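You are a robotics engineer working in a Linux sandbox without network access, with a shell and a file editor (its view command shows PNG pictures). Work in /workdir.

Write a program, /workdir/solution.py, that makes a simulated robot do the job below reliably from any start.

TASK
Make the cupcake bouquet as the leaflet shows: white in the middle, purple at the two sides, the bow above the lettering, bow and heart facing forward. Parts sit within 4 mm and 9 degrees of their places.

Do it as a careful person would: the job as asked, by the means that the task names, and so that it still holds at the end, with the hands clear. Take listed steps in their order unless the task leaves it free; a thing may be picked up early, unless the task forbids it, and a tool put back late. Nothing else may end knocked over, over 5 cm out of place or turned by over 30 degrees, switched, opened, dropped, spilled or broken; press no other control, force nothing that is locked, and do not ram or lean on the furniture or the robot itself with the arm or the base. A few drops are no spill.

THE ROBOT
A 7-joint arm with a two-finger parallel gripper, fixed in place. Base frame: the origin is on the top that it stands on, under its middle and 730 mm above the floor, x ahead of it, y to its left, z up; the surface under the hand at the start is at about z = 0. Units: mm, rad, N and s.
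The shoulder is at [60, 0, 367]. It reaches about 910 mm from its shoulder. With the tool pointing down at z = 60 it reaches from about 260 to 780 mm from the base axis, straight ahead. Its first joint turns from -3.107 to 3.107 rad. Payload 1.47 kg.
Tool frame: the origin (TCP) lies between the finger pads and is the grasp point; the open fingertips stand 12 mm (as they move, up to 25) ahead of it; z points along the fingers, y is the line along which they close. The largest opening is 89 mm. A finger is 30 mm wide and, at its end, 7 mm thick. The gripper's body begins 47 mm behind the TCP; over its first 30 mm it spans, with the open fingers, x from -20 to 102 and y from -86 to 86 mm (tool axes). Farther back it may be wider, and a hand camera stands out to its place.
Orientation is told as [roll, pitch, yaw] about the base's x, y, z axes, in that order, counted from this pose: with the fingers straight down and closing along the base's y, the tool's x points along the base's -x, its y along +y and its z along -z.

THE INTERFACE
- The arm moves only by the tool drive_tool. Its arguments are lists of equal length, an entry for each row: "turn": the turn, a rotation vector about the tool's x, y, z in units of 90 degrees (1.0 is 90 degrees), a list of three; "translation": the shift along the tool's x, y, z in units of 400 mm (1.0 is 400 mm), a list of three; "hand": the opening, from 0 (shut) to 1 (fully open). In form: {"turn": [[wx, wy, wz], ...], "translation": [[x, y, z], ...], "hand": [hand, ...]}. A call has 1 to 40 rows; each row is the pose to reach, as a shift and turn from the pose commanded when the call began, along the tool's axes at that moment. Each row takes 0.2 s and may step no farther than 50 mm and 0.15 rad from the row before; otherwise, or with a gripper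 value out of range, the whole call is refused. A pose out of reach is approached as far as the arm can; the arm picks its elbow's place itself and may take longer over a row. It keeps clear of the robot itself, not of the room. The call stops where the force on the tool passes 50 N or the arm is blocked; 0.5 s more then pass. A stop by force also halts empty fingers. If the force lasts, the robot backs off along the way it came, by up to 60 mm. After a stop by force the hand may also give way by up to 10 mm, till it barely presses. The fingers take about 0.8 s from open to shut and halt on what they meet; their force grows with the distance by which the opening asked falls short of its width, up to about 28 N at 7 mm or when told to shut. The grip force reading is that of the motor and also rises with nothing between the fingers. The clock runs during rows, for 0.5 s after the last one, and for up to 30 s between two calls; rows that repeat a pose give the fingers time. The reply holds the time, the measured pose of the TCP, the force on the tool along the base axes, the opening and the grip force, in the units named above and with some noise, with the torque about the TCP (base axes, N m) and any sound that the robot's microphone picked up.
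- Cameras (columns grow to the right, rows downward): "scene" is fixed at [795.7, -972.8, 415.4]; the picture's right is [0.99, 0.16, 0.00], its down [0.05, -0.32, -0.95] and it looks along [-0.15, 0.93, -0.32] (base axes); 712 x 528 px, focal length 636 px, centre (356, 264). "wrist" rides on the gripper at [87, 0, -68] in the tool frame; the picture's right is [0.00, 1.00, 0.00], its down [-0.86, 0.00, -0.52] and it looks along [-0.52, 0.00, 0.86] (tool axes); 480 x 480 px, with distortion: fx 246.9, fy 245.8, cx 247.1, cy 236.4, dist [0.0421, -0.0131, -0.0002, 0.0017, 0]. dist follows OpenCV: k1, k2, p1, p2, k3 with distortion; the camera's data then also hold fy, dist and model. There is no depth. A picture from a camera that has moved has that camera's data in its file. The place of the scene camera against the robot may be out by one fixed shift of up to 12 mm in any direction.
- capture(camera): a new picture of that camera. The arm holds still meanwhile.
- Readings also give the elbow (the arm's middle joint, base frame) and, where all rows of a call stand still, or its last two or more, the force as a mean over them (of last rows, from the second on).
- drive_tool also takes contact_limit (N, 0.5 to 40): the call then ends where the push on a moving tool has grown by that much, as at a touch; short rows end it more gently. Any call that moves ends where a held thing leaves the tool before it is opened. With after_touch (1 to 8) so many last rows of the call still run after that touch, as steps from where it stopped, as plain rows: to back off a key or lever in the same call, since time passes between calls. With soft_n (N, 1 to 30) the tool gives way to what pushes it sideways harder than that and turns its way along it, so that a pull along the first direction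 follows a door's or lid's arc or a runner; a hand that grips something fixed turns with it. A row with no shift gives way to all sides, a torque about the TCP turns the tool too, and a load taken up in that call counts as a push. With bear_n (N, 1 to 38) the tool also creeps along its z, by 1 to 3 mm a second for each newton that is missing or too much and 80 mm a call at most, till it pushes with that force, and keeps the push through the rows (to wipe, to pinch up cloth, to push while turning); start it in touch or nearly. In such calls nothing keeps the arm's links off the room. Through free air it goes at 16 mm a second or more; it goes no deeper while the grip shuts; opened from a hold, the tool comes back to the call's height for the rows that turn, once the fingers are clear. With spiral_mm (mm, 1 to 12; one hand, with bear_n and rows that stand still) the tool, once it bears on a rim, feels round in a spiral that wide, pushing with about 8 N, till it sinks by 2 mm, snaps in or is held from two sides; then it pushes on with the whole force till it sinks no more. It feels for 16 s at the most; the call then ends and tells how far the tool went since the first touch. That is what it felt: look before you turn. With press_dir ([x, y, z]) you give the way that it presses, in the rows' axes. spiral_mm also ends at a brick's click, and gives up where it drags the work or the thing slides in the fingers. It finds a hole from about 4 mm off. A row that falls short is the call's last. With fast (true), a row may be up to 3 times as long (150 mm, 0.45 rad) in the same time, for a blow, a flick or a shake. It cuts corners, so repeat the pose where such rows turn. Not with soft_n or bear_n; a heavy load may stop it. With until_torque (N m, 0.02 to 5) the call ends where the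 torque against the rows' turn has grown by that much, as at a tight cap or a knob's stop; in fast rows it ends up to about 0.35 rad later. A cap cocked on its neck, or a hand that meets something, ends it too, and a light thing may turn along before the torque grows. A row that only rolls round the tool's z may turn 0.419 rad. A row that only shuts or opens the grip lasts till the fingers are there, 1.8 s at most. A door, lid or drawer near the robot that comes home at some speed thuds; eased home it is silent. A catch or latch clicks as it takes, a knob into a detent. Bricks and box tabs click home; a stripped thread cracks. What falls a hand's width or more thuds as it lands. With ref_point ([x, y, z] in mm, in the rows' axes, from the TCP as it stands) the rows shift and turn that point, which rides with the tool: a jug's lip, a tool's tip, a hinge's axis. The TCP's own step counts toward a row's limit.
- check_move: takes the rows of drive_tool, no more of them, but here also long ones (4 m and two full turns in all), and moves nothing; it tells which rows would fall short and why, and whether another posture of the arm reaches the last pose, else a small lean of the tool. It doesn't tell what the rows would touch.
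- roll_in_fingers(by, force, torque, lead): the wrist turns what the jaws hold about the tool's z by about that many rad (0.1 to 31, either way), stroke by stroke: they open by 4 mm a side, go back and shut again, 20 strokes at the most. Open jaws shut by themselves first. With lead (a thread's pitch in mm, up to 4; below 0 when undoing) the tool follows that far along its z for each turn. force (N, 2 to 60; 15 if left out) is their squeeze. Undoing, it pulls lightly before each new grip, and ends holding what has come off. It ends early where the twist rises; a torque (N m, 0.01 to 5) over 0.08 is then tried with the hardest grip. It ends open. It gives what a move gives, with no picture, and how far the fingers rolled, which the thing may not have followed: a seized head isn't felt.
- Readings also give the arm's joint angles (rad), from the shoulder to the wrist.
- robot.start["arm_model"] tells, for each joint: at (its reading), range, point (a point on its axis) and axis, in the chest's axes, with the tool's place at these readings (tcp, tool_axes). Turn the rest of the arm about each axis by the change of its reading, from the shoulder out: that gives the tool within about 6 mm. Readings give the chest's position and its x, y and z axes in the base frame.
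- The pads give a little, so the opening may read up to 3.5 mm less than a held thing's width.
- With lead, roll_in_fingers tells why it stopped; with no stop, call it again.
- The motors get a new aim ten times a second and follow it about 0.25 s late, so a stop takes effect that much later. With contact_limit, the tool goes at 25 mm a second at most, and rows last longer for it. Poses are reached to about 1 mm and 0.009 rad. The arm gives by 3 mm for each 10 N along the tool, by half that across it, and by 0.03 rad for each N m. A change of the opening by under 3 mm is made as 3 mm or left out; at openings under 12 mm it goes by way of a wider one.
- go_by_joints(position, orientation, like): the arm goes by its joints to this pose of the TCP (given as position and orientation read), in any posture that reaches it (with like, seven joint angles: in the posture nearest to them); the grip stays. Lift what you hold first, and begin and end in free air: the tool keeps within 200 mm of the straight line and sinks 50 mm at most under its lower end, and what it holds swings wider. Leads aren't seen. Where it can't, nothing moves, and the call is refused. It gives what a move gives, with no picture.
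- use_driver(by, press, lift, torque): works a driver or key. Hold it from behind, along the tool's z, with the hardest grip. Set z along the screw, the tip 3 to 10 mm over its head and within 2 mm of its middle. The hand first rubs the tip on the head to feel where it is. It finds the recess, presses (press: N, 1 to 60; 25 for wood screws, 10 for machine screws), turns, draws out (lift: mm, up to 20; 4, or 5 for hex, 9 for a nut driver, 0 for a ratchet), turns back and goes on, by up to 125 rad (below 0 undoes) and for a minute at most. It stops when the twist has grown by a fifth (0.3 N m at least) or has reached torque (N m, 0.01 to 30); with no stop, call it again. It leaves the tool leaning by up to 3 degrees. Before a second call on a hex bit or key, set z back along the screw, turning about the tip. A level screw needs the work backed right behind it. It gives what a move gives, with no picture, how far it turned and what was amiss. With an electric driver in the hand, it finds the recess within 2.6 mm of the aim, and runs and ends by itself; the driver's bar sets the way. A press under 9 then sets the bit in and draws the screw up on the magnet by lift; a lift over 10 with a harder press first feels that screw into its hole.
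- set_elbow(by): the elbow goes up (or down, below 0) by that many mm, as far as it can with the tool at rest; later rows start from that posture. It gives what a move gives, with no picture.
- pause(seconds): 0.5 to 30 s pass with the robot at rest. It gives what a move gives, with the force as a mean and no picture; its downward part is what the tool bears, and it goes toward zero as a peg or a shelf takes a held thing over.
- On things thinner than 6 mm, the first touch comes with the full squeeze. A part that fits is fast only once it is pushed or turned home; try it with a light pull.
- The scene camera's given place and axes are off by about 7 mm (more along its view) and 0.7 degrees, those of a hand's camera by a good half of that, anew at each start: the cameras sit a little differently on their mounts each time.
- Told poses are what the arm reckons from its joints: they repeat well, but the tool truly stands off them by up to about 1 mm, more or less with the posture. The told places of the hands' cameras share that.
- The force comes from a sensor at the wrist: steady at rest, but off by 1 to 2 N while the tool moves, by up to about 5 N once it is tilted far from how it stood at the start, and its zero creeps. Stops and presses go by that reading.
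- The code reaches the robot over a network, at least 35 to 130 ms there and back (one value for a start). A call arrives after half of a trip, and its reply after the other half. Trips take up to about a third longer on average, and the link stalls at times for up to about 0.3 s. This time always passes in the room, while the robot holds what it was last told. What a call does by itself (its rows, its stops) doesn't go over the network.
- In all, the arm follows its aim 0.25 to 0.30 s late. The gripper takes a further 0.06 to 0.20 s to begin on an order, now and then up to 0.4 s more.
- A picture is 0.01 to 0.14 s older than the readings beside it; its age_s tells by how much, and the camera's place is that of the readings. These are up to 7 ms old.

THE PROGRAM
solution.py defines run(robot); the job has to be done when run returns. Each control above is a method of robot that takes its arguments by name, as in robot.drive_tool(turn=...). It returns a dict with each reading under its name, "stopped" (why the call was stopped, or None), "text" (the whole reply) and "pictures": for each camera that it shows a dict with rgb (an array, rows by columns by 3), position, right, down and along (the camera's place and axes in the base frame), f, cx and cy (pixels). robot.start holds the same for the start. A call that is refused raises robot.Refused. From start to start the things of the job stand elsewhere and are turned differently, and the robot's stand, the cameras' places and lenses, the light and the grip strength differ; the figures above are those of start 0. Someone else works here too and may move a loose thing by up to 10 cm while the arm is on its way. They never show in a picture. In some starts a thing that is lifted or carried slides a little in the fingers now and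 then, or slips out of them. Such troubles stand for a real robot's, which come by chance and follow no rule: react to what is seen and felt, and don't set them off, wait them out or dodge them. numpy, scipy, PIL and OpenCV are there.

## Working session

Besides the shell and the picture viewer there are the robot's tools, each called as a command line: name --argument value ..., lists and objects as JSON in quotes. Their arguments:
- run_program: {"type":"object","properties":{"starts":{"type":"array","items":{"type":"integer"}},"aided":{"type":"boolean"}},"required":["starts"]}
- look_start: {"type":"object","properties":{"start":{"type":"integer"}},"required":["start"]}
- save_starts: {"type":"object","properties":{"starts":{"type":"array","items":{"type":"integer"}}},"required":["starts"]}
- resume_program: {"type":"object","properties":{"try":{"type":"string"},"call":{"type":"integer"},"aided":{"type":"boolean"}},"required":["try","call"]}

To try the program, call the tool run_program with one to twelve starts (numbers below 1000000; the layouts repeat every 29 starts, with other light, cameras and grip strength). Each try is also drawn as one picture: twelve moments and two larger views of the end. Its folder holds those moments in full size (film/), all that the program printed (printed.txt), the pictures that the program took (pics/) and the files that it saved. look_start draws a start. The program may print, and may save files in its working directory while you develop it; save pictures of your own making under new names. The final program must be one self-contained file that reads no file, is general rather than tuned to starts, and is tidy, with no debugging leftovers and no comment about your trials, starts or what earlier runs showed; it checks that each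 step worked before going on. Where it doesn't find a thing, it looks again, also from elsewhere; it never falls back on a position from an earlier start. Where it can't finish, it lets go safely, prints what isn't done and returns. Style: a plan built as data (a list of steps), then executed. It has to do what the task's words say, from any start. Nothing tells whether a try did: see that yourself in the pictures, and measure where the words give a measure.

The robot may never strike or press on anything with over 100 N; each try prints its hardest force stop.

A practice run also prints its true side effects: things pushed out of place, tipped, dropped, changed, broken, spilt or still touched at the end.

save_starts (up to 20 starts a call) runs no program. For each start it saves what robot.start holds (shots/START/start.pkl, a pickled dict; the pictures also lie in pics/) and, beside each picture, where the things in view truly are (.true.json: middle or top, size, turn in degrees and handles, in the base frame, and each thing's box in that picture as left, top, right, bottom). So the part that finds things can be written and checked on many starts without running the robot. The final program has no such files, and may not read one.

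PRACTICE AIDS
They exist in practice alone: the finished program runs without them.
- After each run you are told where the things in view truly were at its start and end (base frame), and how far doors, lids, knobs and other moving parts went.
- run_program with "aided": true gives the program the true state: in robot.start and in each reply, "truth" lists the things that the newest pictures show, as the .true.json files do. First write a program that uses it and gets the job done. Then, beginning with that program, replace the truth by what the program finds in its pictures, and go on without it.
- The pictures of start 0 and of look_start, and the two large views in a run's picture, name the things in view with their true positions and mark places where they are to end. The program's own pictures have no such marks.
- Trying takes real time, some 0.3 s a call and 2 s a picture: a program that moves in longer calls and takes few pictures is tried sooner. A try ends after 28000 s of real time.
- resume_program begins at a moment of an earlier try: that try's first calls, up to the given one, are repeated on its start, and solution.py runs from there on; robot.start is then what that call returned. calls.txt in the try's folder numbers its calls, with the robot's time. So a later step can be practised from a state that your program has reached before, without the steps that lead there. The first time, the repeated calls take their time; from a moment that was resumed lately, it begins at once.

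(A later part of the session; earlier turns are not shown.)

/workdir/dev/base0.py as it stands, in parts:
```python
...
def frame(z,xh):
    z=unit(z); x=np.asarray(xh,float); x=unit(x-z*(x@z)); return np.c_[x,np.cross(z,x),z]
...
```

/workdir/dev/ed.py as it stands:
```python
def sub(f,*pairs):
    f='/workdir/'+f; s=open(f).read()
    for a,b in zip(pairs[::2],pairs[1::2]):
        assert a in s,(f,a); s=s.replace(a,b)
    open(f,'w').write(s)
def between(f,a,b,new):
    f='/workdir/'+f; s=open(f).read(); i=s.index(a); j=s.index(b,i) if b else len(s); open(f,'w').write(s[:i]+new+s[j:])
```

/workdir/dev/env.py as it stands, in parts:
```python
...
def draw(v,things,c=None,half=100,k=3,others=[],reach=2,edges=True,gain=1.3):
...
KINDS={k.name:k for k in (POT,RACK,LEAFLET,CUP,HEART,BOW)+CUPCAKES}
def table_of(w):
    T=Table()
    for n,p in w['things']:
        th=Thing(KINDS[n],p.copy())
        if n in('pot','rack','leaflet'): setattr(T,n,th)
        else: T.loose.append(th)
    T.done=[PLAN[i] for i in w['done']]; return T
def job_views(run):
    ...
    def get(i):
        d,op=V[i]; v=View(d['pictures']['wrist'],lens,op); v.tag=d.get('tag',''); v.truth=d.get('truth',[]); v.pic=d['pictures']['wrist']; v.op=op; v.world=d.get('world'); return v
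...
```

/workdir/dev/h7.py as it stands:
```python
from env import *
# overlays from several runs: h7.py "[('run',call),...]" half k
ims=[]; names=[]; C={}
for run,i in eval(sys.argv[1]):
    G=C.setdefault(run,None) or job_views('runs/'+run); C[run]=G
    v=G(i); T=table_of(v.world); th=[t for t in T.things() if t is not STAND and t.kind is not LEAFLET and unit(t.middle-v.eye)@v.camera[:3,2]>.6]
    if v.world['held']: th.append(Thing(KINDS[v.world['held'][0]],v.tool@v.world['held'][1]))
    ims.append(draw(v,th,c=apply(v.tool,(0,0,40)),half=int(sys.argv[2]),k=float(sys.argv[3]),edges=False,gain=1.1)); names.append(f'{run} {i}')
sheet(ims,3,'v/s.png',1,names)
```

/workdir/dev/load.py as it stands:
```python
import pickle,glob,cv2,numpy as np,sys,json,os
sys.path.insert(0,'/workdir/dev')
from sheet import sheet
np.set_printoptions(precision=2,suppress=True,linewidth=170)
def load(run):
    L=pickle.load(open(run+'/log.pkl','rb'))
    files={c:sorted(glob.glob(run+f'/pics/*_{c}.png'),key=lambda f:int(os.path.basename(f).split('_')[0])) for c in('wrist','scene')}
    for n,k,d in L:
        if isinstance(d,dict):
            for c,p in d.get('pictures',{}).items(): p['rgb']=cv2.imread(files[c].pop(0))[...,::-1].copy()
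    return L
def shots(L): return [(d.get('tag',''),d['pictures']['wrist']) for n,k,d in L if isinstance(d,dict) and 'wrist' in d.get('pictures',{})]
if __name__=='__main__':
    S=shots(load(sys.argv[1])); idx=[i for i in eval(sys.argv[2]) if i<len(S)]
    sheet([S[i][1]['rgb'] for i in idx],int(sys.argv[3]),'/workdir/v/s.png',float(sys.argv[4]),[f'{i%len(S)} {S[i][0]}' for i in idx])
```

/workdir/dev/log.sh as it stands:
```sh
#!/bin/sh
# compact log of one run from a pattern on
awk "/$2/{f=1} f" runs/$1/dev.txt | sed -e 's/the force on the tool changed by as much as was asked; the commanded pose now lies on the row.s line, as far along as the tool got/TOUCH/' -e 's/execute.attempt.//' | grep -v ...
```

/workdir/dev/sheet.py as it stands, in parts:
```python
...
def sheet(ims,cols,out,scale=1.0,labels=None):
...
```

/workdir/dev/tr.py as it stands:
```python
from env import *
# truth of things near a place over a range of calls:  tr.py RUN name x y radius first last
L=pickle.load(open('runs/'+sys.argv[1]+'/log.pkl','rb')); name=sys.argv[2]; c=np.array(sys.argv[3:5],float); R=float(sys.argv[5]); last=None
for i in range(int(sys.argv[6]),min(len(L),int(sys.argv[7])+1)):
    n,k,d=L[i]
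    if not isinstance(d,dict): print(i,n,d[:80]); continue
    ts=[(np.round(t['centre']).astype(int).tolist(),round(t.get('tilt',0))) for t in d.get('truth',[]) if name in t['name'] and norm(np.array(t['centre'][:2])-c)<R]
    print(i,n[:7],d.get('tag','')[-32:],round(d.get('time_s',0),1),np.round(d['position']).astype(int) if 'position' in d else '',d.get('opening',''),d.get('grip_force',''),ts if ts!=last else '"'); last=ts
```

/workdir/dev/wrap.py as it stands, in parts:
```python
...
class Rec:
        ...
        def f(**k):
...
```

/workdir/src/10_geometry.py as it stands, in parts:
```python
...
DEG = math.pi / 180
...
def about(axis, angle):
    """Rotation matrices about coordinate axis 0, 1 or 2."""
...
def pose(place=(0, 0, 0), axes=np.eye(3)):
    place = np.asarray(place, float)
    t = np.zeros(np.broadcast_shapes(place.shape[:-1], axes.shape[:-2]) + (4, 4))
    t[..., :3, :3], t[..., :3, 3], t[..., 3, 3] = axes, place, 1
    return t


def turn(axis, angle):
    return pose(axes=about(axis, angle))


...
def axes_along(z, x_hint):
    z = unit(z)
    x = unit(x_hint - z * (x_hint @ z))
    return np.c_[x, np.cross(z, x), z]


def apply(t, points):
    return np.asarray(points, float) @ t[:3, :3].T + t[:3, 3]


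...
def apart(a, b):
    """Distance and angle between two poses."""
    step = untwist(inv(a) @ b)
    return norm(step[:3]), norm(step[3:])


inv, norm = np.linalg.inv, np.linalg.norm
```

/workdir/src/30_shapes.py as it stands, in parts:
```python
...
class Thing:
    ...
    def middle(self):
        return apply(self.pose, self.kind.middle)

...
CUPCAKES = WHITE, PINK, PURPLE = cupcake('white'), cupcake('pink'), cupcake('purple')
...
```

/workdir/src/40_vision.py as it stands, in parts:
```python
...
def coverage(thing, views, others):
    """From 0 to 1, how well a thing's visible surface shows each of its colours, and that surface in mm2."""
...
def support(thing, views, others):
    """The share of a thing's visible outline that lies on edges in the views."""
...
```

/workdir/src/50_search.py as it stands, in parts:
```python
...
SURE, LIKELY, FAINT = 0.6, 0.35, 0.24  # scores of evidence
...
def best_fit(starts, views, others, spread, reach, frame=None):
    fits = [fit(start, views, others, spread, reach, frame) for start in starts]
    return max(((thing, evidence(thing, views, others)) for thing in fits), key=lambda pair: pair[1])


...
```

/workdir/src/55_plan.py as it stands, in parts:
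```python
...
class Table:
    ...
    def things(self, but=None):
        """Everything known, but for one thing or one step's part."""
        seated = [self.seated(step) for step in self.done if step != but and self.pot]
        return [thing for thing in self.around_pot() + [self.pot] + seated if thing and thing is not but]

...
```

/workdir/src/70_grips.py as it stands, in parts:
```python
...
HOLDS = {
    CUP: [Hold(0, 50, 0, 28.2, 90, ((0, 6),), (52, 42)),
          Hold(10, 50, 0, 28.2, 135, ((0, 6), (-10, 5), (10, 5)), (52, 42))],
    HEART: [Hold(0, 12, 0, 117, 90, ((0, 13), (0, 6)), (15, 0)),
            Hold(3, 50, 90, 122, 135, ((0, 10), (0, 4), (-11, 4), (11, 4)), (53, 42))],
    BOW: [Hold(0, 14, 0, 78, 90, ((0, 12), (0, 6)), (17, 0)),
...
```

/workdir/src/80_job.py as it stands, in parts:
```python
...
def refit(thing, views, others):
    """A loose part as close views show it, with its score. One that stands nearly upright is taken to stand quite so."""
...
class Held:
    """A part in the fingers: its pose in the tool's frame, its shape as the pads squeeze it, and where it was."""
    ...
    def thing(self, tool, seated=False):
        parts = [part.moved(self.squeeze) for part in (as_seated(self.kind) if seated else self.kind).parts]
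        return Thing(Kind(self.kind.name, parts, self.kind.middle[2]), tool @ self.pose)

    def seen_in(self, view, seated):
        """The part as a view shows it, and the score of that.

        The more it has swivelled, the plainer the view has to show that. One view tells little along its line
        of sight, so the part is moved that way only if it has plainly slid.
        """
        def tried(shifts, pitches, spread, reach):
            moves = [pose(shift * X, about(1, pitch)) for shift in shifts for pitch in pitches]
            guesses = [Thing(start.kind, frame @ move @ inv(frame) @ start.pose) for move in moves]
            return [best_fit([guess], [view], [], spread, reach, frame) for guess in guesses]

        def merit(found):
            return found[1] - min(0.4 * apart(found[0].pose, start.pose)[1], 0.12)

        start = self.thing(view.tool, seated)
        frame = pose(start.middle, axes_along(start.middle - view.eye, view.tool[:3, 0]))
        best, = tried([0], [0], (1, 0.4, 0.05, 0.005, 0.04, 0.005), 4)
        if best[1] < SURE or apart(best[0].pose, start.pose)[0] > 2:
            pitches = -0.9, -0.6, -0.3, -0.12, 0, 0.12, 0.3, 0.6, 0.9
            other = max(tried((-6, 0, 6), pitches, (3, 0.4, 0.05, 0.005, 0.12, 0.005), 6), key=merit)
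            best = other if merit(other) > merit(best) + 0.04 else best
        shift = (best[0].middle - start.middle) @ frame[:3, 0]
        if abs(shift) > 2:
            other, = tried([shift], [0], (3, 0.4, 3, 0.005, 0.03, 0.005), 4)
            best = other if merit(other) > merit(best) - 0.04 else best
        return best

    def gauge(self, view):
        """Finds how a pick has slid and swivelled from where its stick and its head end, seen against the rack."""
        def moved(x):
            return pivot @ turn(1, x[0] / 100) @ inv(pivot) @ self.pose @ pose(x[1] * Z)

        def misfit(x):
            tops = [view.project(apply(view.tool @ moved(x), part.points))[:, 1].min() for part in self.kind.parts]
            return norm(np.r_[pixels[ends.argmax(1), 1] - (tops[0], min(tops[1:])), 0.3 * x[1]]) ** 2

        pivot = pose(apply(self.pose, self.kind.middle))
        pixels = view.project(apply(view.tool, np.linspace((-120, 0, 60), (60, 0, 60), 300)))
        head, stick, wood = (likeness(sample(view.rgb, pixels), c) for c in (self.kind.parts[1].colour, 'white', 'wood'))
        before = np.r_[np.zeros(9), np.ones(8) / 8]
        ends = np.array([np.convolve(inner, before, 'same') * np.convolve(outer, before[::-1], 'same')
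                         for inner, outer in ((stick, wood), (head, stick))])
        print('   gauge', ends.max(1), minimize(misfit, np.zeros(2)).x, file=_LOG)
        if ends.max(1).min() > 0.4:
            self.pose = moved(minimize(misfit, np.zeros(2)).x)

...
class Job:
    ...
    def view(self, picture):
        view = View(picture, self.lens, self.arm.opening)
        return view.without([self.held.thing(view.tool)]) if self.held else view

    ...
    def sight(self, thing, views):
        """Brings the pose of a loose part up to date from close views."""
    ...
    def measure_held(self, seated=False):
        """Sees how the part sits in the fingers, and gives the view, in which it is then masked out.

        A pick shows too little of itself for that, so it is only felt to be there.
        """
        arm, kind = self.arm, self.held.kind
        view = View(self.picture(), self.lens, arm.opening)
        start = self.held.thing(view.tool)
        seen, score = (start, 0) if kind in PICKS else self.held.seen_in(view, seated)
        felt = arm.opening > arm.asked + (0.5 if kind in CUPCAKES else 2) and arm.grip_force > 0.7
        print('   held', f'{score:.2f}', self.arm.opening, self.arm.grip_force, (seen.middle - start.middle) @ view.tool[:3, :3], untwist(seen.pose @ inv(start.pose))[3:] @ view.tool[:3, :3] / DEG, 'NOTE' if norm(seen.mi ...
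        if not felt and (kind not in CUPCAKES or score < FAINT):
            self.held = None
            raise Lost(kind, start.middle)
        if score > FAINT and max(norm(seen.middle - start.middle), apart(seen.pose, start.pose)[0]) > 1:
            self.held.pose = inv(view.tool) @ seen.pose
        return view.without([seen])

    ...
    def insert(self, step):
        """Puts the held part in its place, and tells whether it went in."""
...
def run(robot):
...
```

```bash
cd /workdir && cat > dev/k3.py <<'E'
from env import *
from multiprocessing import Pool
# all candidate fits for plain and perturbed held poses -> v/k3.pkl
def cands(H,view,hp):
    start=H.thing(view.tool,False); frame=pose(start.middle,axes_along(start.middle-view.eye,view.tool[:3,0])); out=[]
    def go(tag,sh,dz,p,spread,reach,st=start):
        g=Thing(start.kind,frame@pose((sh,0,dz),about(1,p))@inv(frame)@st.pose)
        t,sc=best_fit([g],[view],[],spread,reach,frame)
        out.append((tag,sh,dz,p,sc,*((t.middle-start.middle)@frame[:3,:3])[[0,2]],apart(t.pose,start.pose)[0],apart(t.pose,start.pose)[1],*apart(t.pose,view.tool@hp)))
    go(0,0,0,0,(1,0.4,0.05,0.005,0.04,0.005),4)
    for sh in(-6,0,6):
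        for dz in (-7,0,7): go(1,sh,dz,0,(3,.4,4,.005,.03,.005),5)
        for p in (-.9,-.6,-.3,-.12,0,.12,.3,.6,.9):
            for dz in (-7,0,7): go(2,sh,dz,p,(3,.4,4,.005,.12,.005),6)
    return np.array(out)
def one(run):
    G=job_views(run); rng=np.random.default_rng(len(run)+int(run.split('start')[1])); out=[]
    calls=[i for i,t in G.all.items() if t.endswith('measure_held') and 'lower_into' not in t and G.L[i][2]['world']['held'][0] not in('heart','bow')]
    for i in rng.choice(calls,12,replace=False):
        v=G(i); name,hp=v.world['held']; K=KINDS[name]
        H=Held(Thing(K,np.eye(4)),HOLDS[K][0],hp,v.op); A=cands(H,v,hp)
        a=rng.uniform(0,2*np.pi); r=rng.uniform(3,11); sh=np.array([np.cos(a),0,np.sin(a)])*r; p=rng.choice([0,0,1])*rng.uniform(-.8,.8)
        piv=pose(apply(hp,K.middle)); H.pose=pose(sh)@piv@turn(1,p)@inv(piv)@hp
        out.append((run[5:],int(i),name,sh,p,A,cands(H,v,hp)))
    return out
if __name__=='__main__':
    pickle.dump(sum(Pool(2).map(one,sorted(glob.glob('runs/044*')+glob.glob('runs/037*'))),[]),open('v/k3.pkl','wb'))
E
time python3 dev/k3.py
```

```text
real	5m19.962s
user	9m56.578s
sys	0m0.595s
```

```bash
cd /workdir && cat > dev/k4.py <<'E'
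import pickle,numpy as np,itertools
R=pickle.load(open('v/k3.pkl','rb'))
def pick(A,ka,cap,kd,margin,sub):
    m=A[:,4]-np.minimum(ka*A[:,8],cap)-kd*np.hypot(A[:,5],A[:,6]); m[1:]-=margin; m[~sub(A)]=-9; return A[m.argmax()]
subs={'all':lambda A:A[:,0]>=0,'dz0+t1':lambda A:(A[:,0]<2)|(A[:,2]==0)}
for nm in('stem','cake'):
  Q=[r for r in R if ('stem' in r[2])==(nm=='stem')]; print(nm,len(Q))
  g=np.array([r[5][1:,4].max()-r[5][0,4] for r in Q]); print(' plain gain',np.percentile(g,[25,50,75,90,97,100]).round(2))
  b=np.array([r[5][r[5][:,0]==1][r[5][r[5][:,0]==1][:,4].argmax()] for r in Q]); print(' plain free depth',np.percentile(b[:,6],[0,5,25,50,75,95,100]).round(1),'lat',np.percentile(b[:,5],[0,5,50,95,100]).round(1))
  for s in subs:
   for ka,cap,kd,margin in [(.4,.12,0,.04),(.4,.12,0,.08),(.4,.12,.005,.04),(.6,.12,0,.04),(.3,.08,0,.05),(1,.12,0,.04),(1,.12,0,.08)]:
    a=np.array([pick(r[5],ka,cap,kd,margin,subs[s])[9] for r in Q]); b=np.array([pick(r[6],ka,cap,kd,margin,subs[s])[9] for r in Q]); z=np.array([r[4]==0 for r in Q])
    print(' ',s,ka,cap,kd,margin,'plain >2,>4,>8:',(a>2).sum(),(a>4).sum(),(a>8).sum(),'| slid',z.sum(),':',(b[z]>2).sum(),(b[z]>4).sum(),(b[z]>8).sum(),'| swiv',(~z).sum(),':',(b[~z]>2).sum(),(b[~z]>4).sum(),(b[~z]>8).sum())
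E
python3 dev/k4.py
```

```text
stem 111
 plain gain [0.01 0.02 0.04 0.05 0.08 0.21]
 plain free depth [-6.4 -1.4  0.1  0.8  1.6  3.   4.9] lat [-1.  -0.7 -0.1  0.6  1.9]
  all 0.4 0.12 0 0.04 plain >2,>4,>8: 17 2 0 | slid 66 : 12 4 0 | swiv 45 : 17 0 0
  all 0.4 0.12 0 0.08 plain >2,>4,>8: 3 1 0 | slid 66 : 15 5 0 | swiv 45 : 17 0 0
  all 0.4 0.12 0.005 0.04 plain >2,>4,>8: 10 2 0 | slid 66 : 13 5 0 | swiv 45 : 16 0 0
  all 0.6 0.12 0 0.04 plain >2,>4,>8: 18 2 0 | slid 66 : 11 4 0 | swiv 45 : 18 0 0
  all 0.3 0.08 0 0.05 plain >2,>4,>8: 10 3 0 | slid 66 : 14 5 0 | swiv 45 : 17 0 0
  all 1 0.12 0 0.04 plain >2,>4,>8: 17 2 0 | slid 66 : 11 5 0 | swiv 45 : 18 1 1
  all 1 0.12 0 0.08 plain >2,>4,>8: 6 1 0 | slid 66 : 14 6 0 | swiv 45 : 18 1 1
  dz0+t1 0.4 0.12 0 0.04 plain >2,>4,>8: 17 2 0 | slid 66 : 11 4 0 | swiv 45 : 16 0 0
  dz0+t1 0.4 0.12 0 0.08 plain >2,>4,>8: 3 1 0 | slid 66 : 14 5 0 | swiv 45 : 16 0 0
  dz0+t1 0.4 0.12 0.005 0.04 plain >2,>4,>8: 10 1 0 | slid 66 : 13 5 0 | swiv 45 : 16 0 0
  dz0+t1 0.6 0.12 0 0.04 plain >2,>4,>8: 17 2 0 | slid 66 : 11 4 0 | swiv 45 : 17 0 0
  dz0+t1 0.3 0.08 0 0.05 plain >2,>4,>8: 10 3 0 | slid 66 : 13 5 0 | swiv 45 : 16 0 0
  dz0+t1 1 0.12 0 0.04 plain >2,>4,>8: 16 2 0 | slid 66 : 11 5 0 | swiv 45 : 18 1 0
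  dz0+t1 1 0.12 0 0.08 plain >2,>4,>8: 6 1 0 | slid 66 : 14 6 0 | swiv 45 : 18 1 0
cake 93
 plain gain [0.03 0.06 0.1  0.13 0.19 0.27]
 plain free depth [-2.1 -0.2  0.7  1.7  2.6  4.3  9.7] lat [-0.5 -0.4  0.2  0.8  2.9]
  all 0.4 0.12 0 0.04 plain >2,>4,>8: 45 11 1 | slid 63 : 32 5 1 | swiv 30 : 17 4 1
  all 0.4 0.12 0 0.08 plain >2,>4,>8: 23 8 1 | slid 63 : 32 5 1 | swiv 30 : 18 4 1
  all 0.4 0.12 0.005 0.04 plain >2,>4,>8: 38 7 1 | slid 63 : 32 5 1 | swiv 30 : 18 5 1
  all 0.6 0.12 0 0.04 plain >2,>4,>8: 44 9 1 | slid 63 : 32 4 1 | swiv 30 : 17 4 1
  all 0.3 0.08 0 0.05 plain >2,>4,>8: 42 11 1 | slid 63 : 32 5 1 | swiv 30 : 17 4 1
  all 1 0.12 0 0.04 plain >2,>4,>8: 42 8 2 | slid 63 : 32 4 1 | swiv 30 : 17 4 1
  all 1 0.12 0 0.08 plain >2,>4,>8: 23 7 2 | slid 63 : 32 5 1 | swiv 30 : 18 4 1
  dz0+t1 0.4 0.12 0 0.04 plain >2,>4,>8: 44 6 1 | slid 63 : 32 5 1 | swiv 30 : 18 4 1
  dz0+t1 0.4 0.12 0 0.08 plain >2,>4,>8: 22 5 0 | slid 63 : 32 5 1 | swiv 30 : 19 4 1
  dz0+t1 0.4 0.12 0.005 0.04 plain >2,>4,>8: 34 4 0 | slid 63 : 32 4 1 | swiv 30 : 18 4 1
  dz0+t1 0.6 0.12 0 0.04 plain >2,>4,>8: 41 5 1 | slid 63 : 32 4 1 | swiv 30 : 18 4 1
  dz0+t1 0.3 0.08 0 0.05 plain >2,>4,>8: 40 6 1 | slid 63 : 32 5 1 | swiv 30 : 18 4 1
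  dz0+t1 1 0.12 0 0.04 plain >2,>4,>8: 41 6 2 | slid 63 : 32 4 1 | swiv 30 : 18 4 1
  dz0+t1 1 0.12 0 0.08 plain >2,>4,>8: 22 4 1 | slid 63 : 32 5 1 | swiv 30 : 19 4 1
```

```bash
cd /workdir && cat > dev/k4.py <<'E'
import pickle,numpy as np,itertools
R=pickle.load(open('v/k3.pkl','rb'))
def pick(A,ka,cap,D,margin,sub,bias):
    m=A[:,4]-np.minimum(ka*A[:,8],cap); m[~sub(A)]=-9; j=1+m[1:].argmax()
    disp=np.hypot(np.hypot(A[j,5],A[j,6]-bias),15*A[j,8])
    return A[j] if m[j]-m[0]>margin and disp>D else A[0]
subs={'dz0+t1':lambda A:(A[:,0]<2)|(A[:,2]==0),'dz0':lambda A:(A[:,0]<1)|(A[:,2]==0)}
for nm in('stem','cake'):
  Q=[r for r in R if ('stem' in r[2])==(nm=='stem')]; print(nm,len(Q))
  for s in subs:
   for ka,cap,D,margin in [(.4,.12,2.5,.04),(.4,.12,3,.04),(.4,.12,3.5,.04),(.4,.12,3,.07),(.4,.12,3.5,.07),(.4,.12,3.5,.02)]:
    a=np.array([pick(r[5],ka,cap,D,margin,subs[s],1.3)[9] for r in Q]); b=np.array([pick(r[6],ka,cap,D,margin,subs[s],1.3)[9] for r in Q]); z=np.array([r[4]==0 for r in Q])
    print(' ',s,ka,cap,D,margin,'plain >2,>4,>8:',(a>2).sum(),(a>4).sum(),(a>8).sum(),'| slid',z.sum(),':',(b[z]>2).sum(),(b[z]>4).sum(),(b[z]>8).sum(),'| swiv',(~z).sum(),':',(b[~z]>2).sum(),(b[~z]>4).sum(),(b[~z]>8).sum())
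for r in R:
    a=pick(r[5],.4,.12,3,.04,subs['dz0+t1'],1.3)
    if a[9]>3: print(r[:3],r[5][0,4].round(2),a[4:].round(2))
E
python3 dev/k4.py
```

```text
stem 111
  dz0+t1 0.4 0.12 2.5 0.04 plain >2,>4,>8: 5 2 0 | slid 66 : 12 5 0 | swiv 45 : 16 0 0
  dz0+t1 0.4 0.12 3 0.04 plain >2,>4,>8: 5 2 0 | slid 66 : 13 5 0 | swiv 45 : 16 0 0
  dz0+t1 0.4 0.12 3.5 0.04 plain >2,>4,>8: 3 1 0 | slid 66 : 15 7 0 | swiv 45 : 16 0 0
  dz0+t1 0.4 0.12 3 0.07 plain >2,>4,>8: 3 2 0 | slid 66 : 15 6 0 | swiv 45 : 16 0 0
  dz0+t1 0.4 0.12 3.5 0.07 plain >2,>4,>8: 2 1 0 | slid 66 : 17 8 0 | swiv 45 : 16 0 0
  dz0+t1 0.4 0.12 3.5 0.02 plain >2,>4,>8: 3 1 0 | slid 66 : 14 6 0 | swiv 45 : 16 0 0
  dz0 0.4 0.12 2.5 0.04 plain >2,>4,>8: 5 2 0 | slid 66 : 13 5 0 | swiv 45 : 16 0 0
  dz0 0.4 0.12 3 0.04 plain >2,>4,>8: 4 1 0 | slid 66 : 13 5 0 | swiv 45 : 16 0 0
  dz0 0.4 0.12 3.5 0.04 plain >2,>4,>8: 3 1 0 | slid 66 : 16 7 0 | swiv 45 : 16 0 0
  dz0 0.4 0.12 3 0.07 plain >2,>4,>8: 2 1 0 | slid 66 : 16 6 0 | swiv 45 : 16 0 0
  dz0 0.4 0.12 3.5 0.07 plain >2,>4,>8: 2 1 0 | slid 66 : 18 8 0 | swiv 45 : 16 0 0
  dz0 0.4 0.12 3.5 0.02 plain >2,>4,>8: 3 1 0 | slid 66 : 15 6 0 | swiv 45 : 16 0 0
cake 93
  dz0+t1 0.4 0.12 2.5 0.04 plain >2,>4,>8: 10 5 1 | slid 63 : 32 4 1 | swiv 30 : 18 4 1
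  dz0+t1 0.4 0.12 3 0.04 plain >2,>4,>8: 8 4 1 | slid 63 : 32 4 1 | swiv 30 : 18 4 1
  dz0+t1 0.4 0.12 3.5 0.04 plain >2,>4,>8: 2 1 1 | slid 63 : 32 5 1 | swiv 30 : 18 4 1
  dz0+t1 0.4 0.12 3 0.07 plain >2,>4,>8: 6 3 0 | slid 63 : 32 5 1 | swiv 30 : 19 4 1
  dz0+t1 0.4 0.12 3.5 0.07 plain >2,>4,>8: 1 0 0 | slid 63 : 32 5 1 | swiv 30 : 19 4 1
  dz0+t1 0.4 0.12 3.5 0.02 plain >2,>4,>8: 2 1 1 | slid 63 : 32 5 1 | swiv 30 : 18 4 1
  dz0 0.4 0.12 2.5 0.04 plain >2,>4,>8: 10 4 1 | slid 63 : 33 3 1 | swiv 30 : 18 4 1
  dz0 0.4 0.12 3 0.04 plain >2,>4,>8: 7 3 1 | slid 63 : 33 3 1 | swiv 30 : 18 4 1
  dz0 0.4 0.12 3.5 0.04 plain >2,>4,>8: 2 1 1 | slid 63 : 33 4 1 | swiv 30 : 18 4 1
  dz0 0.4 0.12 3 0.07 plain >2,>4,>8: 5 2 0 | slid 63 : 33 5 1 | swiv 30 : 19 4 1
  dz0 0.4 0.12 3.5 0.07 plain >2,>4,>8: 1 0 0 | slid 63 : 33 5 1 | swiv 30 : 19 4 1
  dz0 0.4 0.12 3.5 0.02 plain >2,>4,>8: 2 1 1 | slid 63 : 33 4 1 | swiv 30 : 18 4 1
('037_start21', 298, 'pink cupcake') 0.72 [ 0.79  0.46 -2.12  3.09  0.03  3.09  0.03]
('037_start24', 161, 'stem cup') 0.76 [ 0.84 -0.59  4.41  4.99  0.02  4.99  0.02]
('037_start27', 192, 'stem cup') 0.67 [ 0.85 -0.33 -5.92  4.81  0.04  4.81  0.04]
('037_start5', 289, 'pink cupcake') 0.42 [ 0.6  -0.22  4.53  3.18  0.06  3.18  0.06]
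('037_start5', 287, 'pink cupcake') 0.51 [0.77 0.02 4.33 3.39 0.04 3.39 0.04]
('044_start42', 364, 'white cupcake') 0.48 [0.59 1.3  4.2  4.53 0.01 4.53 0.01]
('044_start43', 410, 'pink cupcake') 0.39 [0.64 0.62 4.26 4.99 0.03 4.99 0.03]
('044_start43', 264, 'purple cupcake') 0.19 [ 0.37  6.6   1.78 23.82  0.65 23.82  0.65]
('044_start49', 459, 'pink cupcake') 0.39 [0.48 0.33 4.27 4.73 0.02 4.73 0.02]
```

```bash
cd /workdir && cat dev/ed.py && python3 - <<'E'
import sys; sys.path.insert(0,'dev')
from ed import *
between('src/80_job.py','    def seen_in(self, view, seated):','    def gauge(self, view):','''    def seen_in(self, view, seated):
        """The part as a view shows it, and the score of that.

        It counts as having slid or swivelled only if the view shows that plainly: the more so, the plainer.
        """
        def tried(shift, pitch, spread, reach):
            guess = Thing(start.kind, frame @ pose(shift * X, about(1, pitch)) @ inv(frame) @ start.pose)
            return best_fit([guess], [view], [], spread, reach, frame)

        def merit(found):
            return found[1] - min(0.4 * apart(found[0].pose, start.pose)[1], 0.12)

        start = self.thing(view.tool, seated)
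        frame = pose(start.middle, axes_along(start.middle - view.eye, view.tool[:3, 0]))
        steady = tried(0, 0, (1, 0.4, 0.05, 0.005, 0.04, 0.005), 4)
        pitches = (0,) if steady[1] > 0.7 else (-0.9, -0.6, -0.3, -0.12, 0, 0.12, 0.3, 0.6, 0.9)
        slid, score = max((tried(shift, pitch, (3, 0.4, 4, 0.005, 0.12 if pitch else 0.03, 0.005), 6)
                           for shift in (-6, 0, 6) for pitch in pitches), key=merit)
        slid.pose = pose(-1.3 * frame[:3, 2]) @ slid.pose  # rounded edges make a part look a little farther off
        way = math.hypot(norm(slid.middle - start.middle), 15 * apart(slid.pose, start.pose)[1])
        return (slid, score) if way > 3.5 and merit((slid, score)) > 1.12 * merit(steady) else steady

''')
sub('src/80_job.py',"felt = arm.opening > arm.asked + (0.5 if kind in CUPCAKES else 2) and arm.grip_force > 0.7","felt = arm.grip_force > 0.45 and (kind in CUPCAKES or arm.opening > arm.asked + 2)")
E
sed -n '/def seen_in/,/def gauge/p' src/80_job.py | tail -4
cat > dev/k5.py <<'E'
from env import *
from multiprocessing import Pool
CZ={'stem cup':18.5}
def one(run):
    G=job_views(run); out=[]
    for i in [i for i,t in G.all.items() if t.endswith('measure_held') and G.L[i][2]['world']['held'][0] not in('heart','bow')]:
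        v=G(i); name,hp=v.world['held']; K=KINDS[name]; seated=v.tag.endswith('lower_into/measure_held')
        H=Held(Thing(K,np.eye(4)),HOLDS[K][0],hp,v.op); s,sc=H.seen_in(v,seated)
        c0=apply(v.tool@hp,Z*CZ.get(name,24)); c1=apply(s.pose,Z*CZ.get(name,24))
        ts=sorted([np.array(t['centre']) for t in v.truth if name[-3:] == t['name'][-3:] or ('cake' in name and 'cake' in t['name']) or ('stem' in name and 'stem' in t['name'])],key=lambda c:norm(c-c0))
        if ts and norm(ts[0]-c0)<25: out.append((run[5:],i,name[:4],seated,round(sc,2),round(apart(s.pose,v.tool@hp)[0],1),round(apart(s.pose,v.tool@hp)[1]/DEG),round(norm(ts[0]-c0),1),round(norm(ts[0]-c1),1)))
    return out
if __name__=='__main__':
    R=sum(Pool(2).map(one,sorted(glob.glob('runs/044*')+glob.glob('runs/037*'))),[]); print(len(R))
    for r in R:
        if r[5]>3 or r[7]>4.5 or r[4]<FAINT: print(*r)
E
time python3 dev/k5.py | head -70
```

```text
def sub(f,*pairs):
    f='/workdir/'+f; s=open(f).read()
    for a,b in zip(pairs[::2],pairs[1::2]):
        assert a in s,(f,a); s=s.replace(a,b)
    open(f,'w').write(s)
def between(f,a,b,new):
    f='/workdir/'+f; s=open(f).read(); i=s.index(a); j=s.index(b,i) if b else len(s); open(f,'w').write(s[:i]+new+s[j:])
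        way = math.hypot(norm(slid.middle - start.middle), 15 * apart(slid.pose, start.pose)[1])
        return (slid, score) if way > 3.5 and merit((slid, score)) > 1.12 * merit(steady) else steady

    def gauge(self, view):
978
037_start21 430 pink False 0.78 18.5 36 1.7 5.1
037_start21 434 pink False 0.8 10.9 21 3.1 5.2
037_start21 478 whit False 0.6 0.6 1 4.9 5.0
037_start21 481 whit False 0.68 0.7 2 5.2 5.3
037_start21 483 whit False 0.54 3.8 3 4.6 0.8
037_start24 215 purp True 0.83 9.4 6 0.9 7.1
037_start26 385 whit False 0.69 1.4 3 5.1 5.2
037_start27 192 stem False 0.86 3.9 4 1.2 4.3
037_start6 285 pink False 0.74 3.2 1 0.4 4.0
037_start6 287 pink False 0.6 3.1 1 1.2 4.2
044_start40 253 purp True 0.68 5.7 6 0.6 3.0
044_start42 220 purp True 0.46 6.1 1 1.8 5.6
044_start42 366 whit False 0.42 3.9 0 0.8 4.0
044_start43 261 purp False 0.34 23.6 37 11.0 3.8
044_start43 264 purp False 0.37 24.1 38 11.4 2.7
044_start43 412 pink False 0.5 4.5 2 0.7 3.1
044_start49 94 stem False 0.79 11.3 1 8.6 2.9
044_start49 138 stem False 0.86 4.7 1 3.0 2.5
044_start49 143 stem True 0.85 4.8 1 2.4 2.8
044_start49 146 stem True 0.81 5.3 3 3.0 2.0
044_start49 202 stem False 0.74 1.1 1 18.8 19.2
044_start49 206 stem False 0.71 0.2 1 20.8 20.7
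044_start49 283 stem True 0.18 0.2 0 1.6 1.7
044_start49 359 pink False 0.71 5.2 6 3.0 6.3
044_start49 361 pink False 0.69 6.4 7 2.0 5.7
044_start54 387 whit False 0.61 4.0 2 1.6 4.8
real	2m11.034s
user	4m9.395s
sys	0m0.893s
```

```bash
cd /workdir && cat > dev/k6.py <<'E'
from env import *
from multiprocessing import Pool
CZ={'stem cup':18.5}
def both(H,view,seated):
    start=H.thing(view.tool,seated); frame=pose(start.middle,axes_along(start.middle-view.eye,view.tool[:3,0]))
    def tried(shift,pitch,spread,reach): return best_fit([Thing(start.kind,frame@pose(shift*X,about(1,pitch))@inv(frame)@start.pose)],[view],[],spread,reach,frame)
    def merit(f): return f[1]-min(.4*apart(f[0].pose,start.pose)[1],.12)
    a=tried(0,0,(1,0.4,0.05,0.005,0.04,0.005),4)
    b=max((tried(s,p,(3,.4,4,.005,.12 if p else .03,.005),6) for s in(-6,0,6) for p in((0,) if a[1]>.7 else(-.9,-.6,-.3,-.12,0,.12,.3,.6,.9))),key=merit)
    b[0].pose=pose(-1.3*frame[:3,2])@b[0].pose
    return [(t.pose,sc,merit((t,sc)),(t.middle-start.middle)@frame[:3,:3],*apart(t.pose,start.pose)) for t,sc in(a,b)]
def one(run):
    G=job_views(run); out=[]; rng=np.random.default_rng(int(run.split('start')[1]))
    for i in [i for i,t in G.all.items() if t.endswith('measure_held') and G.L[i][2]['world']['held'][0] not in('heart','bow')]:
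        v=G(i); name,hp=v.world['held']; K=KINDS[name]; seated=v.tag.endswith('lower_into/measure_held')
        c0=apply(v.tool@hp,Z*CZ.get(name,24))
        ts=sorted([np.array(t['centre']) for t in v.truth if ('cake' in name and 'cake' in t['name']) or ('stem' in name and 'stem' in t['name'])],key=lambda c:norm(c-c0))
        if not ts or norm(ts[0]-c0)>3.5: continue
        H=Held(Thing(K,np.eye(4)),HOLDS[K][0],hp,v.op); out.append((run[5:],i,name,seated,0,v.tool@hp,both(H,v,seated)))
        if rng.random()<.5 and not seated:
            a=rng.uniform(0,2*np.pi); sh=np.array([np.cos(a),0,np.sin(a)])*rng.uniform(4,11); p=rng.choice([0,0,1])*rng.uniform(.25,.8)*rng.choice([-1,1])
            piv=pose(apply(hp,K.middle)); H.pose=pose(sh)@piv@turn(1,p)@inv(piv)@hp
            out.append((run[5:],i,name,seated,2 if p else 1,v.tool@hp,both(H,v,seated)))
    return out
if __name__=='__main__':
    pickle.dump(sum(Pool(2).map(one,sorted(glob.glob('runs/044*')+glob.glob('runs/03[67]*'))),[]),open('v/k6.pkl','wb'))
E
time python3 dev/k6.py; cat > dev/k7.py <<'E'
from env import *
R=pickle.load(open('v/k6.pkl','rb'))
def ev(rule,label):
    s=label
    for nm in('stem','cake'):
        for c in(0,1,2):
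            Q=[r for r in R if ('stem' in r[2])==(nm=='stem') and r[4]==c]
            e=np.array([apart(r[6][int(rule(*r[6],r[3]))][0],r[5]) for r in Q]); s+=f' | {nm}{c} {len(Q)}: {(e[:,0]>4).sum()} {(e[:,0]>7).sum()} {(e[:,1]>.2).sum()}'
    print(s)
way=lambda b: math.hypot(norm(b[3]),15*b[5])
lat=lambda b: math.hypot(b[3][0],15*b[5])
for k in(1.12,1.2,1.3,1.4): ev(lambda a,b,s: way(b)>3.5 and b[2]>k*a[2],f'k{k}')
for k in(1.12,1.2,1.3):
  for D in(4,5): ev(lambda a,b,s: math.hypot(b[3][2]/D,lat(b)/3)>1 and b[2]>k*a[2] and (not s or abs(b[3][0])>3),f'k{k} D{D}')
rule=lambda a,b,s: math.hypot(b[3][2]/5,lat(b)/3)>1 and b[2]>1.2*a[2]
for r in R:
    a,b=r[6]
    if r[4]==0 and rule(a,b,r[3]): print(r[:4],round(a[1],2),round(b[1],2),round(b[2],2),b[3].round(1),round(b[5]/DEG))
E
python3 dev/k7.py
```

```text
k1.12 | stem0 647: 3 0 0 | stem1 163: 7 2 0 | stem2 78: 3 1 1 | cake0 597: 9 3 2 | cake1 157: 11 0 0 | cake2 81: 8 2 2
k1.2 | stem0 647: 0 0 0 | stem1 163: 10 3 0 | stem2 78: 3 1 1 | cake0 597: 7 3 2 | cake1 157: 15 0 0 | cake2 81: 8 2 2
k1.3 | stem0 647: 0 0 0 | stem1 163: 16 6 0 | stem2 78: 3 1 1 | cake0 597: 5 2 2 | cake1 157: 20 0 0 | cake2 81: 8 2 2
k1.4 | stem0 647: 0 0 0 | stem1 163: 28 15 0 | stem2 78: 3 1 1 | cake0 597: 5 2 2 | cake1 157: 24 0 0 | cake2 81: 9 3 3
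k1.12 D4 | stem0 647: 1 0 0 | stem1 163: 7 2 0 | stem2 78: 3 1 1 | cake0 597: 4 2 2 | cake1 157: 10 0 0 | cake2 81: 8 2 2
k1.12 D5 | stem0 647: 0 0 0 | stem1 163: 10 4 0 | stem2 78: 3 1 1 | cake0 597: 2 2 2 | cake1 157: 15 0 0 | cake2 81: 8 2 2
k1.2 D4 | stem0 647: 0 0 0 | stem1 163: 10 3 0 | stem2 78: 3 1 1 | cake0 597: 3 2 2 | cake1 157: 14 0 0 | cake2 81: 8 2 2
k1.2 D5 | stem0 647: 0 0 0 | stem1 163: 13 5 0 | stem2 78: 3 1 1 | cake0 597: 2 2 2 | cake1 157: 15 0 0 | cake2 81: 8 2 2
k1.3 D4 | stem0 647: 0 0 0 | stem1 163: 16 6 0 | stem2 78: 3 1 1 | cake0 597: 3 2 2 | cake1 157: 19 0 0 | cake2 81: 8 2 2
k1.3 D5 | stem0 647: 0 0 0 | stem1 163: 19 8 0 | stem2 78: 3 1 1 | cake0 597: 2 2 2 | cake1 157: 20 0 0 | cake2 81: 8 2 2
('037_start21', 430, 'pink cupcake', False) 0.35 0.78 0.66 [0.9 0.4 1.8] 36
('037_start21', 434, 'pink cupcake', False) 0.47 0.8 0.68 [0.5 0.2 1.2] 21
('037_start24', 215, 'purple cupcake', True) 0.67 0.83 0.79 [ 0.7  0.1 -7.1] 6
('037_start27', 192, 'stem cup', False) 0.67 0.86 0.83 [-0.4  0.3 -5.6] 4
('044_start42', 220, 'purple cupcake', True) 0.36 0.46 0.45 [ 1.3  0.2 -6.4] 1
real	4m7.396s
user	8m2.745s
sys	0m1.068s
```

```bash
cd /workdir && python3 - <<'E'
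import sys; sys.path.insert(0,'dev')
from ed import *
sub('src/80_job.py','''        way = math.hypot(norm(slid.middle - start.middle), 15 * apart(slid.pose, start.pose)[1])
        return (slid, score) if way > 3.5 and merit((slid, score)) > 1.12 * merit(steady) else steady
''','''        across, _, along = apply(inv(frame), slid.middle)
        way = math.hypot(across, (0.3 if seated else 0.6) * along, 15 * apart(slid.pose, start.pose)[1])
        return (slid, score) if way > 3 and merit((slid, score)) > 1.12 * merit(steady) else steady
''','''It counts as having slid or swivelled only if the view shows that plainly: the more so, the plainer.
''','''It counts as having slid or swivelled only if that shows plainly, which it does least along the line of sight.
''')
E
python3 dev/tr.py 037_start21 pink 500 0 900 429 434 | cut -c1-260; for r in 30 32 40 43 45 54 49; do grep -h -A0 "sight.*RAISED\|approach.*RAISED\|locate_seat.*RAISED\|measure_held.*RAISED" runs/044_start$r/dev.txt | cut -c1-130 | sed "s/^/$r /"; done
```

```text
429 drive_t ttempt/fetch/take/withdraw/slide 601.5 [ 466 -263   87] 44.5 1.4 [([443, -106, 124], 25), ([457, -267, 72], 77), ([305, -112, 124], 26), ([447, -186, 124], 25), ([732, -293, 55], 0)]
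430 capture /attempt/fetch/take/measure_held 0    "
431 go_by_j o_work/go/travel/<genexpr>/swing 603.5 [ 466 -263  318] 44.5 2.0 [([443, -106, 124], 25), ([458, -268, 303], 77), ([305, -112, 124], 26), ([447, -186, 124], 25), ([732, -293, 55], 0)]
432 go_by_j o_work/go/travel/<genexpr>/swing 604.9 [ 453 -272  174] 44.5 1.4 [([443, -106, 124], 25), ([453, -266, 158], 37), ([305, -112, 124], 26), ([447, -186, 124], 25), ([732, -293, 55], 0)]
433 go_by_j o_work/go/travel/<genexpr>/swing 606.3 [ 408 -329  107] 44.5 1.5 [([443, -106, 124], 25), ([417, -324, 93], 15), ([305, -112, 124], 26), ([447, -186, 124], 25), ([732, -293, 55], 0)]
434 capture empt/fetch/put_down/measure_held 0    "
30 c127 p44 sight [<stem cup [530.3 133.7  37.5] t3.5> [V]] RAISED Lost('the stem cup is not where it was')
30 c127 p44 approach [<stem cup [530.3 133.7  37.5] t3.5> <functools._lru_cache_wrapper object at 0x7fd74ad0fcc0>] RAISED Lost('the s
30 --
30 c139 p49 sight [<stem cup [528.2 134.9  36.1] t0.2> [V V]] RAISED Lost('the stem cup is not where it was')
30 --
30 c199 p68 sight [<stem cup [527.5 140.4  36. ] t0.2> [V V]] RAISED Lost('the stem cup is not where it was')
32 c48 p19 locate_seat [stem cup@right [V]] RAISED Lost('the pot is not where it was')
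32 --
32 c76 p30 approach [<stem cup [423.7 456.6  22.2] t44.9> <functools._lru_cache_wrapper object at 0x7f874099be20>] RAISED Lost('the r
40 c133 p47 approach [<stem cup [642.1 -28.6  24.8] t59.8> <functools._lru_cache_wrapper object at 0x7f2ca750fcc0>] RAISED Lost('the 
43 c35 p16 sight [<stem cup [595.2 360.2  28.5] t2.3> [V]] RAISED Lost('the stem cup is not where it was')
43 c35 p16 approach [<stem cup [595.2 360.2  28.5] t2.3> <functools._lru_cache_wrapper object at 0x7f065ed07ed0>] RAISED Lost('the st
43 --
43 c229 p78 measure_held [] RAISED Lost('the purple cupcake is not where it was')
43 --
43 c264 p88 measure_held [] RAISED Lost('the purple cupcake is not where it was')
45 c90 p34 sight [<stem cup [488.1 -80.5  28.4] t0.1> [V V]] RAISED Lost('the stem cup is not where it was')
54 c136 p45 sight [<stem cup [ 193.8 -172.    28.7] t0.0> [V V]] RAISED Lost('the stem cup is not where it was')
49 c153 p52 approach [<stem cup [ 692.3 -354.3   36.6] t0.1> <functools._lru_cache_wrapper object at 0x7f176b99be20>] RAISED Lost('th
49 --
49 c215 p72 sight [<stem cup [ 385.1 -211.    25.7] t90.2> [V V V]] RAISED Lost('the stem cup is not where it was')
49 c215 p72 approach [<stem cup [ 385.1 -211.    25.7] t90.2> <functools._lru_cache_wrapper object at 0x7f176913c9e0>] RAISED Lost('t
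49 --
49 c227 p78 approach [<stem cup [ 452.6 -220.8    7.4] t177.3> <functools._lru_cache_wrapper object at 0x7f176913cbf0>] RAISED Troubl
49 --
49 c407 p128 measure_held [] RAISED Lost('the pink cupcake is not where it was')
```

```bash
cd /workdir && python3 dev/h7.py "[('044_start30',127),('044_start30',139),('044_start30',199),('044_start32',76),('044_start40',133),('044_start43',35),('044_start45',90),('044_start54',136),('044_start49',153)]" 240 0.9
```

```text
(no output)
```

View /workdir/v/s.png

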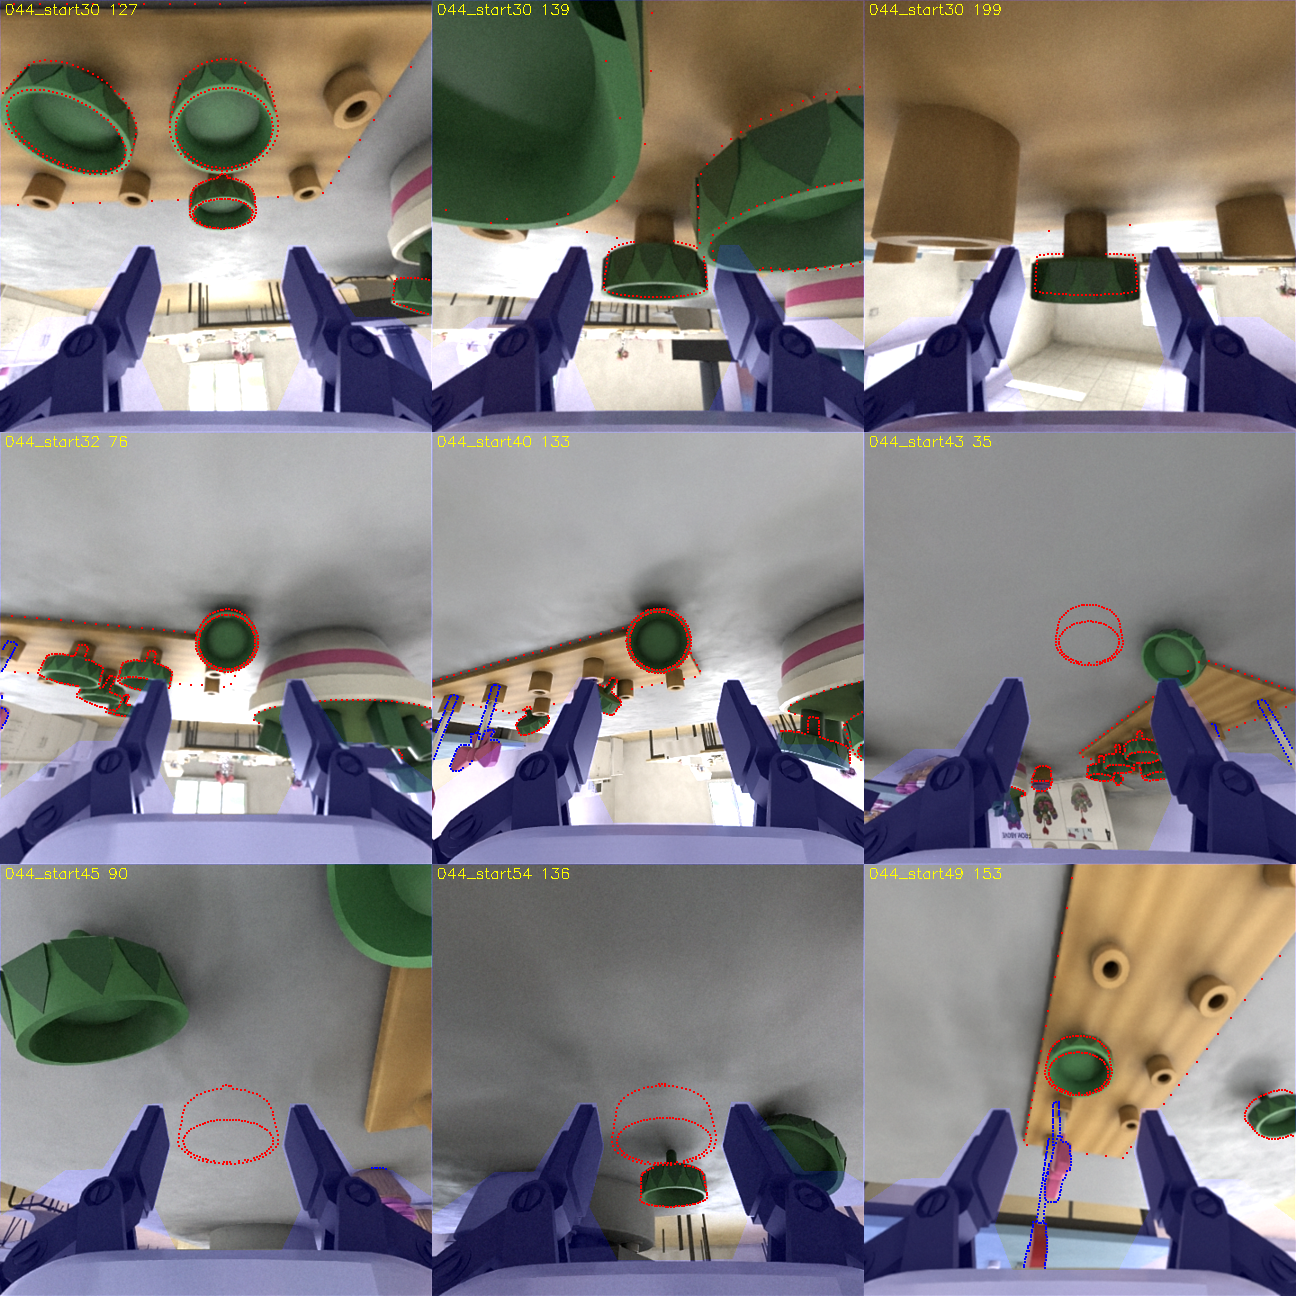

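```bash
cd /workdir && dev/log.sh 044_start30 c124 24 200 | grep -v "^ *held\|^ *pot"; dev/log.sh 044_start30 c19[0-9] 16 200 | grep -v "^ *held\|^ *pot"; python3 dev/tr.py 044_start30 stem 530 134 30 127 127; cat > dev/k8.py <<'E'
from env import *
G=job_views('runs/044_start30'); ims=[]
for calls in([127],[136,139],[196,199]):
    V=[G(i) for i in calls]; T=table_of(V[-1].world); th=min(T.loose,key=lambda t:norm(t.middle[:2]-(530,134))); o=T.things(but=th)
    s,sc=refit(th,V,o); print(calls,s.middle.round(1),round(sc,2),[(round(support(s,[v],o),2),np.round(coverage(s,[v],o),2)) for v in V])
    ims+=[draw(v,[s],half=70,k=3,others=o,gain=1) for v in V]
sheet(ims,3,'v/s.png',1,['']*9)
E
python3 dev/k8.py
```

```text
c191 p65 insert [stem cup@middle] -> True (0.3s)
   seat stem cup middle 1 score 0.82 tilt 0.3 0.4 [-0.21 -0.09  0.5 ] 
c192 p66 check_seat [stem cup@middle [V]] -> None (0.0s)
   grip cost 6.2 w 50 open 66 lean 45 [-0.15  0.64  0.12  1.89  0.62  0.99  0.63]
c196 p67 sight [<stem cup [527.5 140.4  36. ] t0.2> [V]] -> 0.37 (0.8s)
c199 p68 sight [<stem cup [527.5 140.4  36. ] t0.2> [V V]] RAISED Lost('the stem cup is not where it was')
c201 p68 take [<stem cup [527.5 140.4  36. ] t0.2> <functools._lru_cache_wrapper object at 0x7fd74ad0fcc0>] RAISED Lost('the stem cup is not where it was')
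c201 p68 attempt [stem cup@front left] RAISED Lost('the stem cup is not where it was')
c207 p71 find_missing [stem cup [527.49 140.4   35.95]] -> None (2.7s)
   grip cost 6.3 w 50 open 66 lean 30 [ 0.37  0.83  0.08  1.45 -0.3   1.34  0.03]
c210 p72 sight [<stem cup [528.7 132.9  37.2] t0.1> [V]] -> 0.61 (0.2s)
c213 p73 sight [<stem cup [529.4 133.6  37.8] t0.2> [V V]] -> 0.47 (2.6s)
127 capture cute/attempt/fetch/take/approach 0    [([531, 134, 29], 0)]
[127] [526.5 138.6  34.5] 0.35 [(np.float64(0.64), array([   0.54, 1714.68]))]
[136, 139] [530.5 134.5  38. ] 0.23 [(np.float64(0.59), array([   0.61, 1823.56])), (np.float64(0.33), array([   0.27, 1551.74]))]
[196, 199] [529.8 136.1  38.2] 0.18 [(np.float64(0.5), array([   0.52, 1558.89])), (np.float64(0.24), array([   0.26, 1340.74]))]
```

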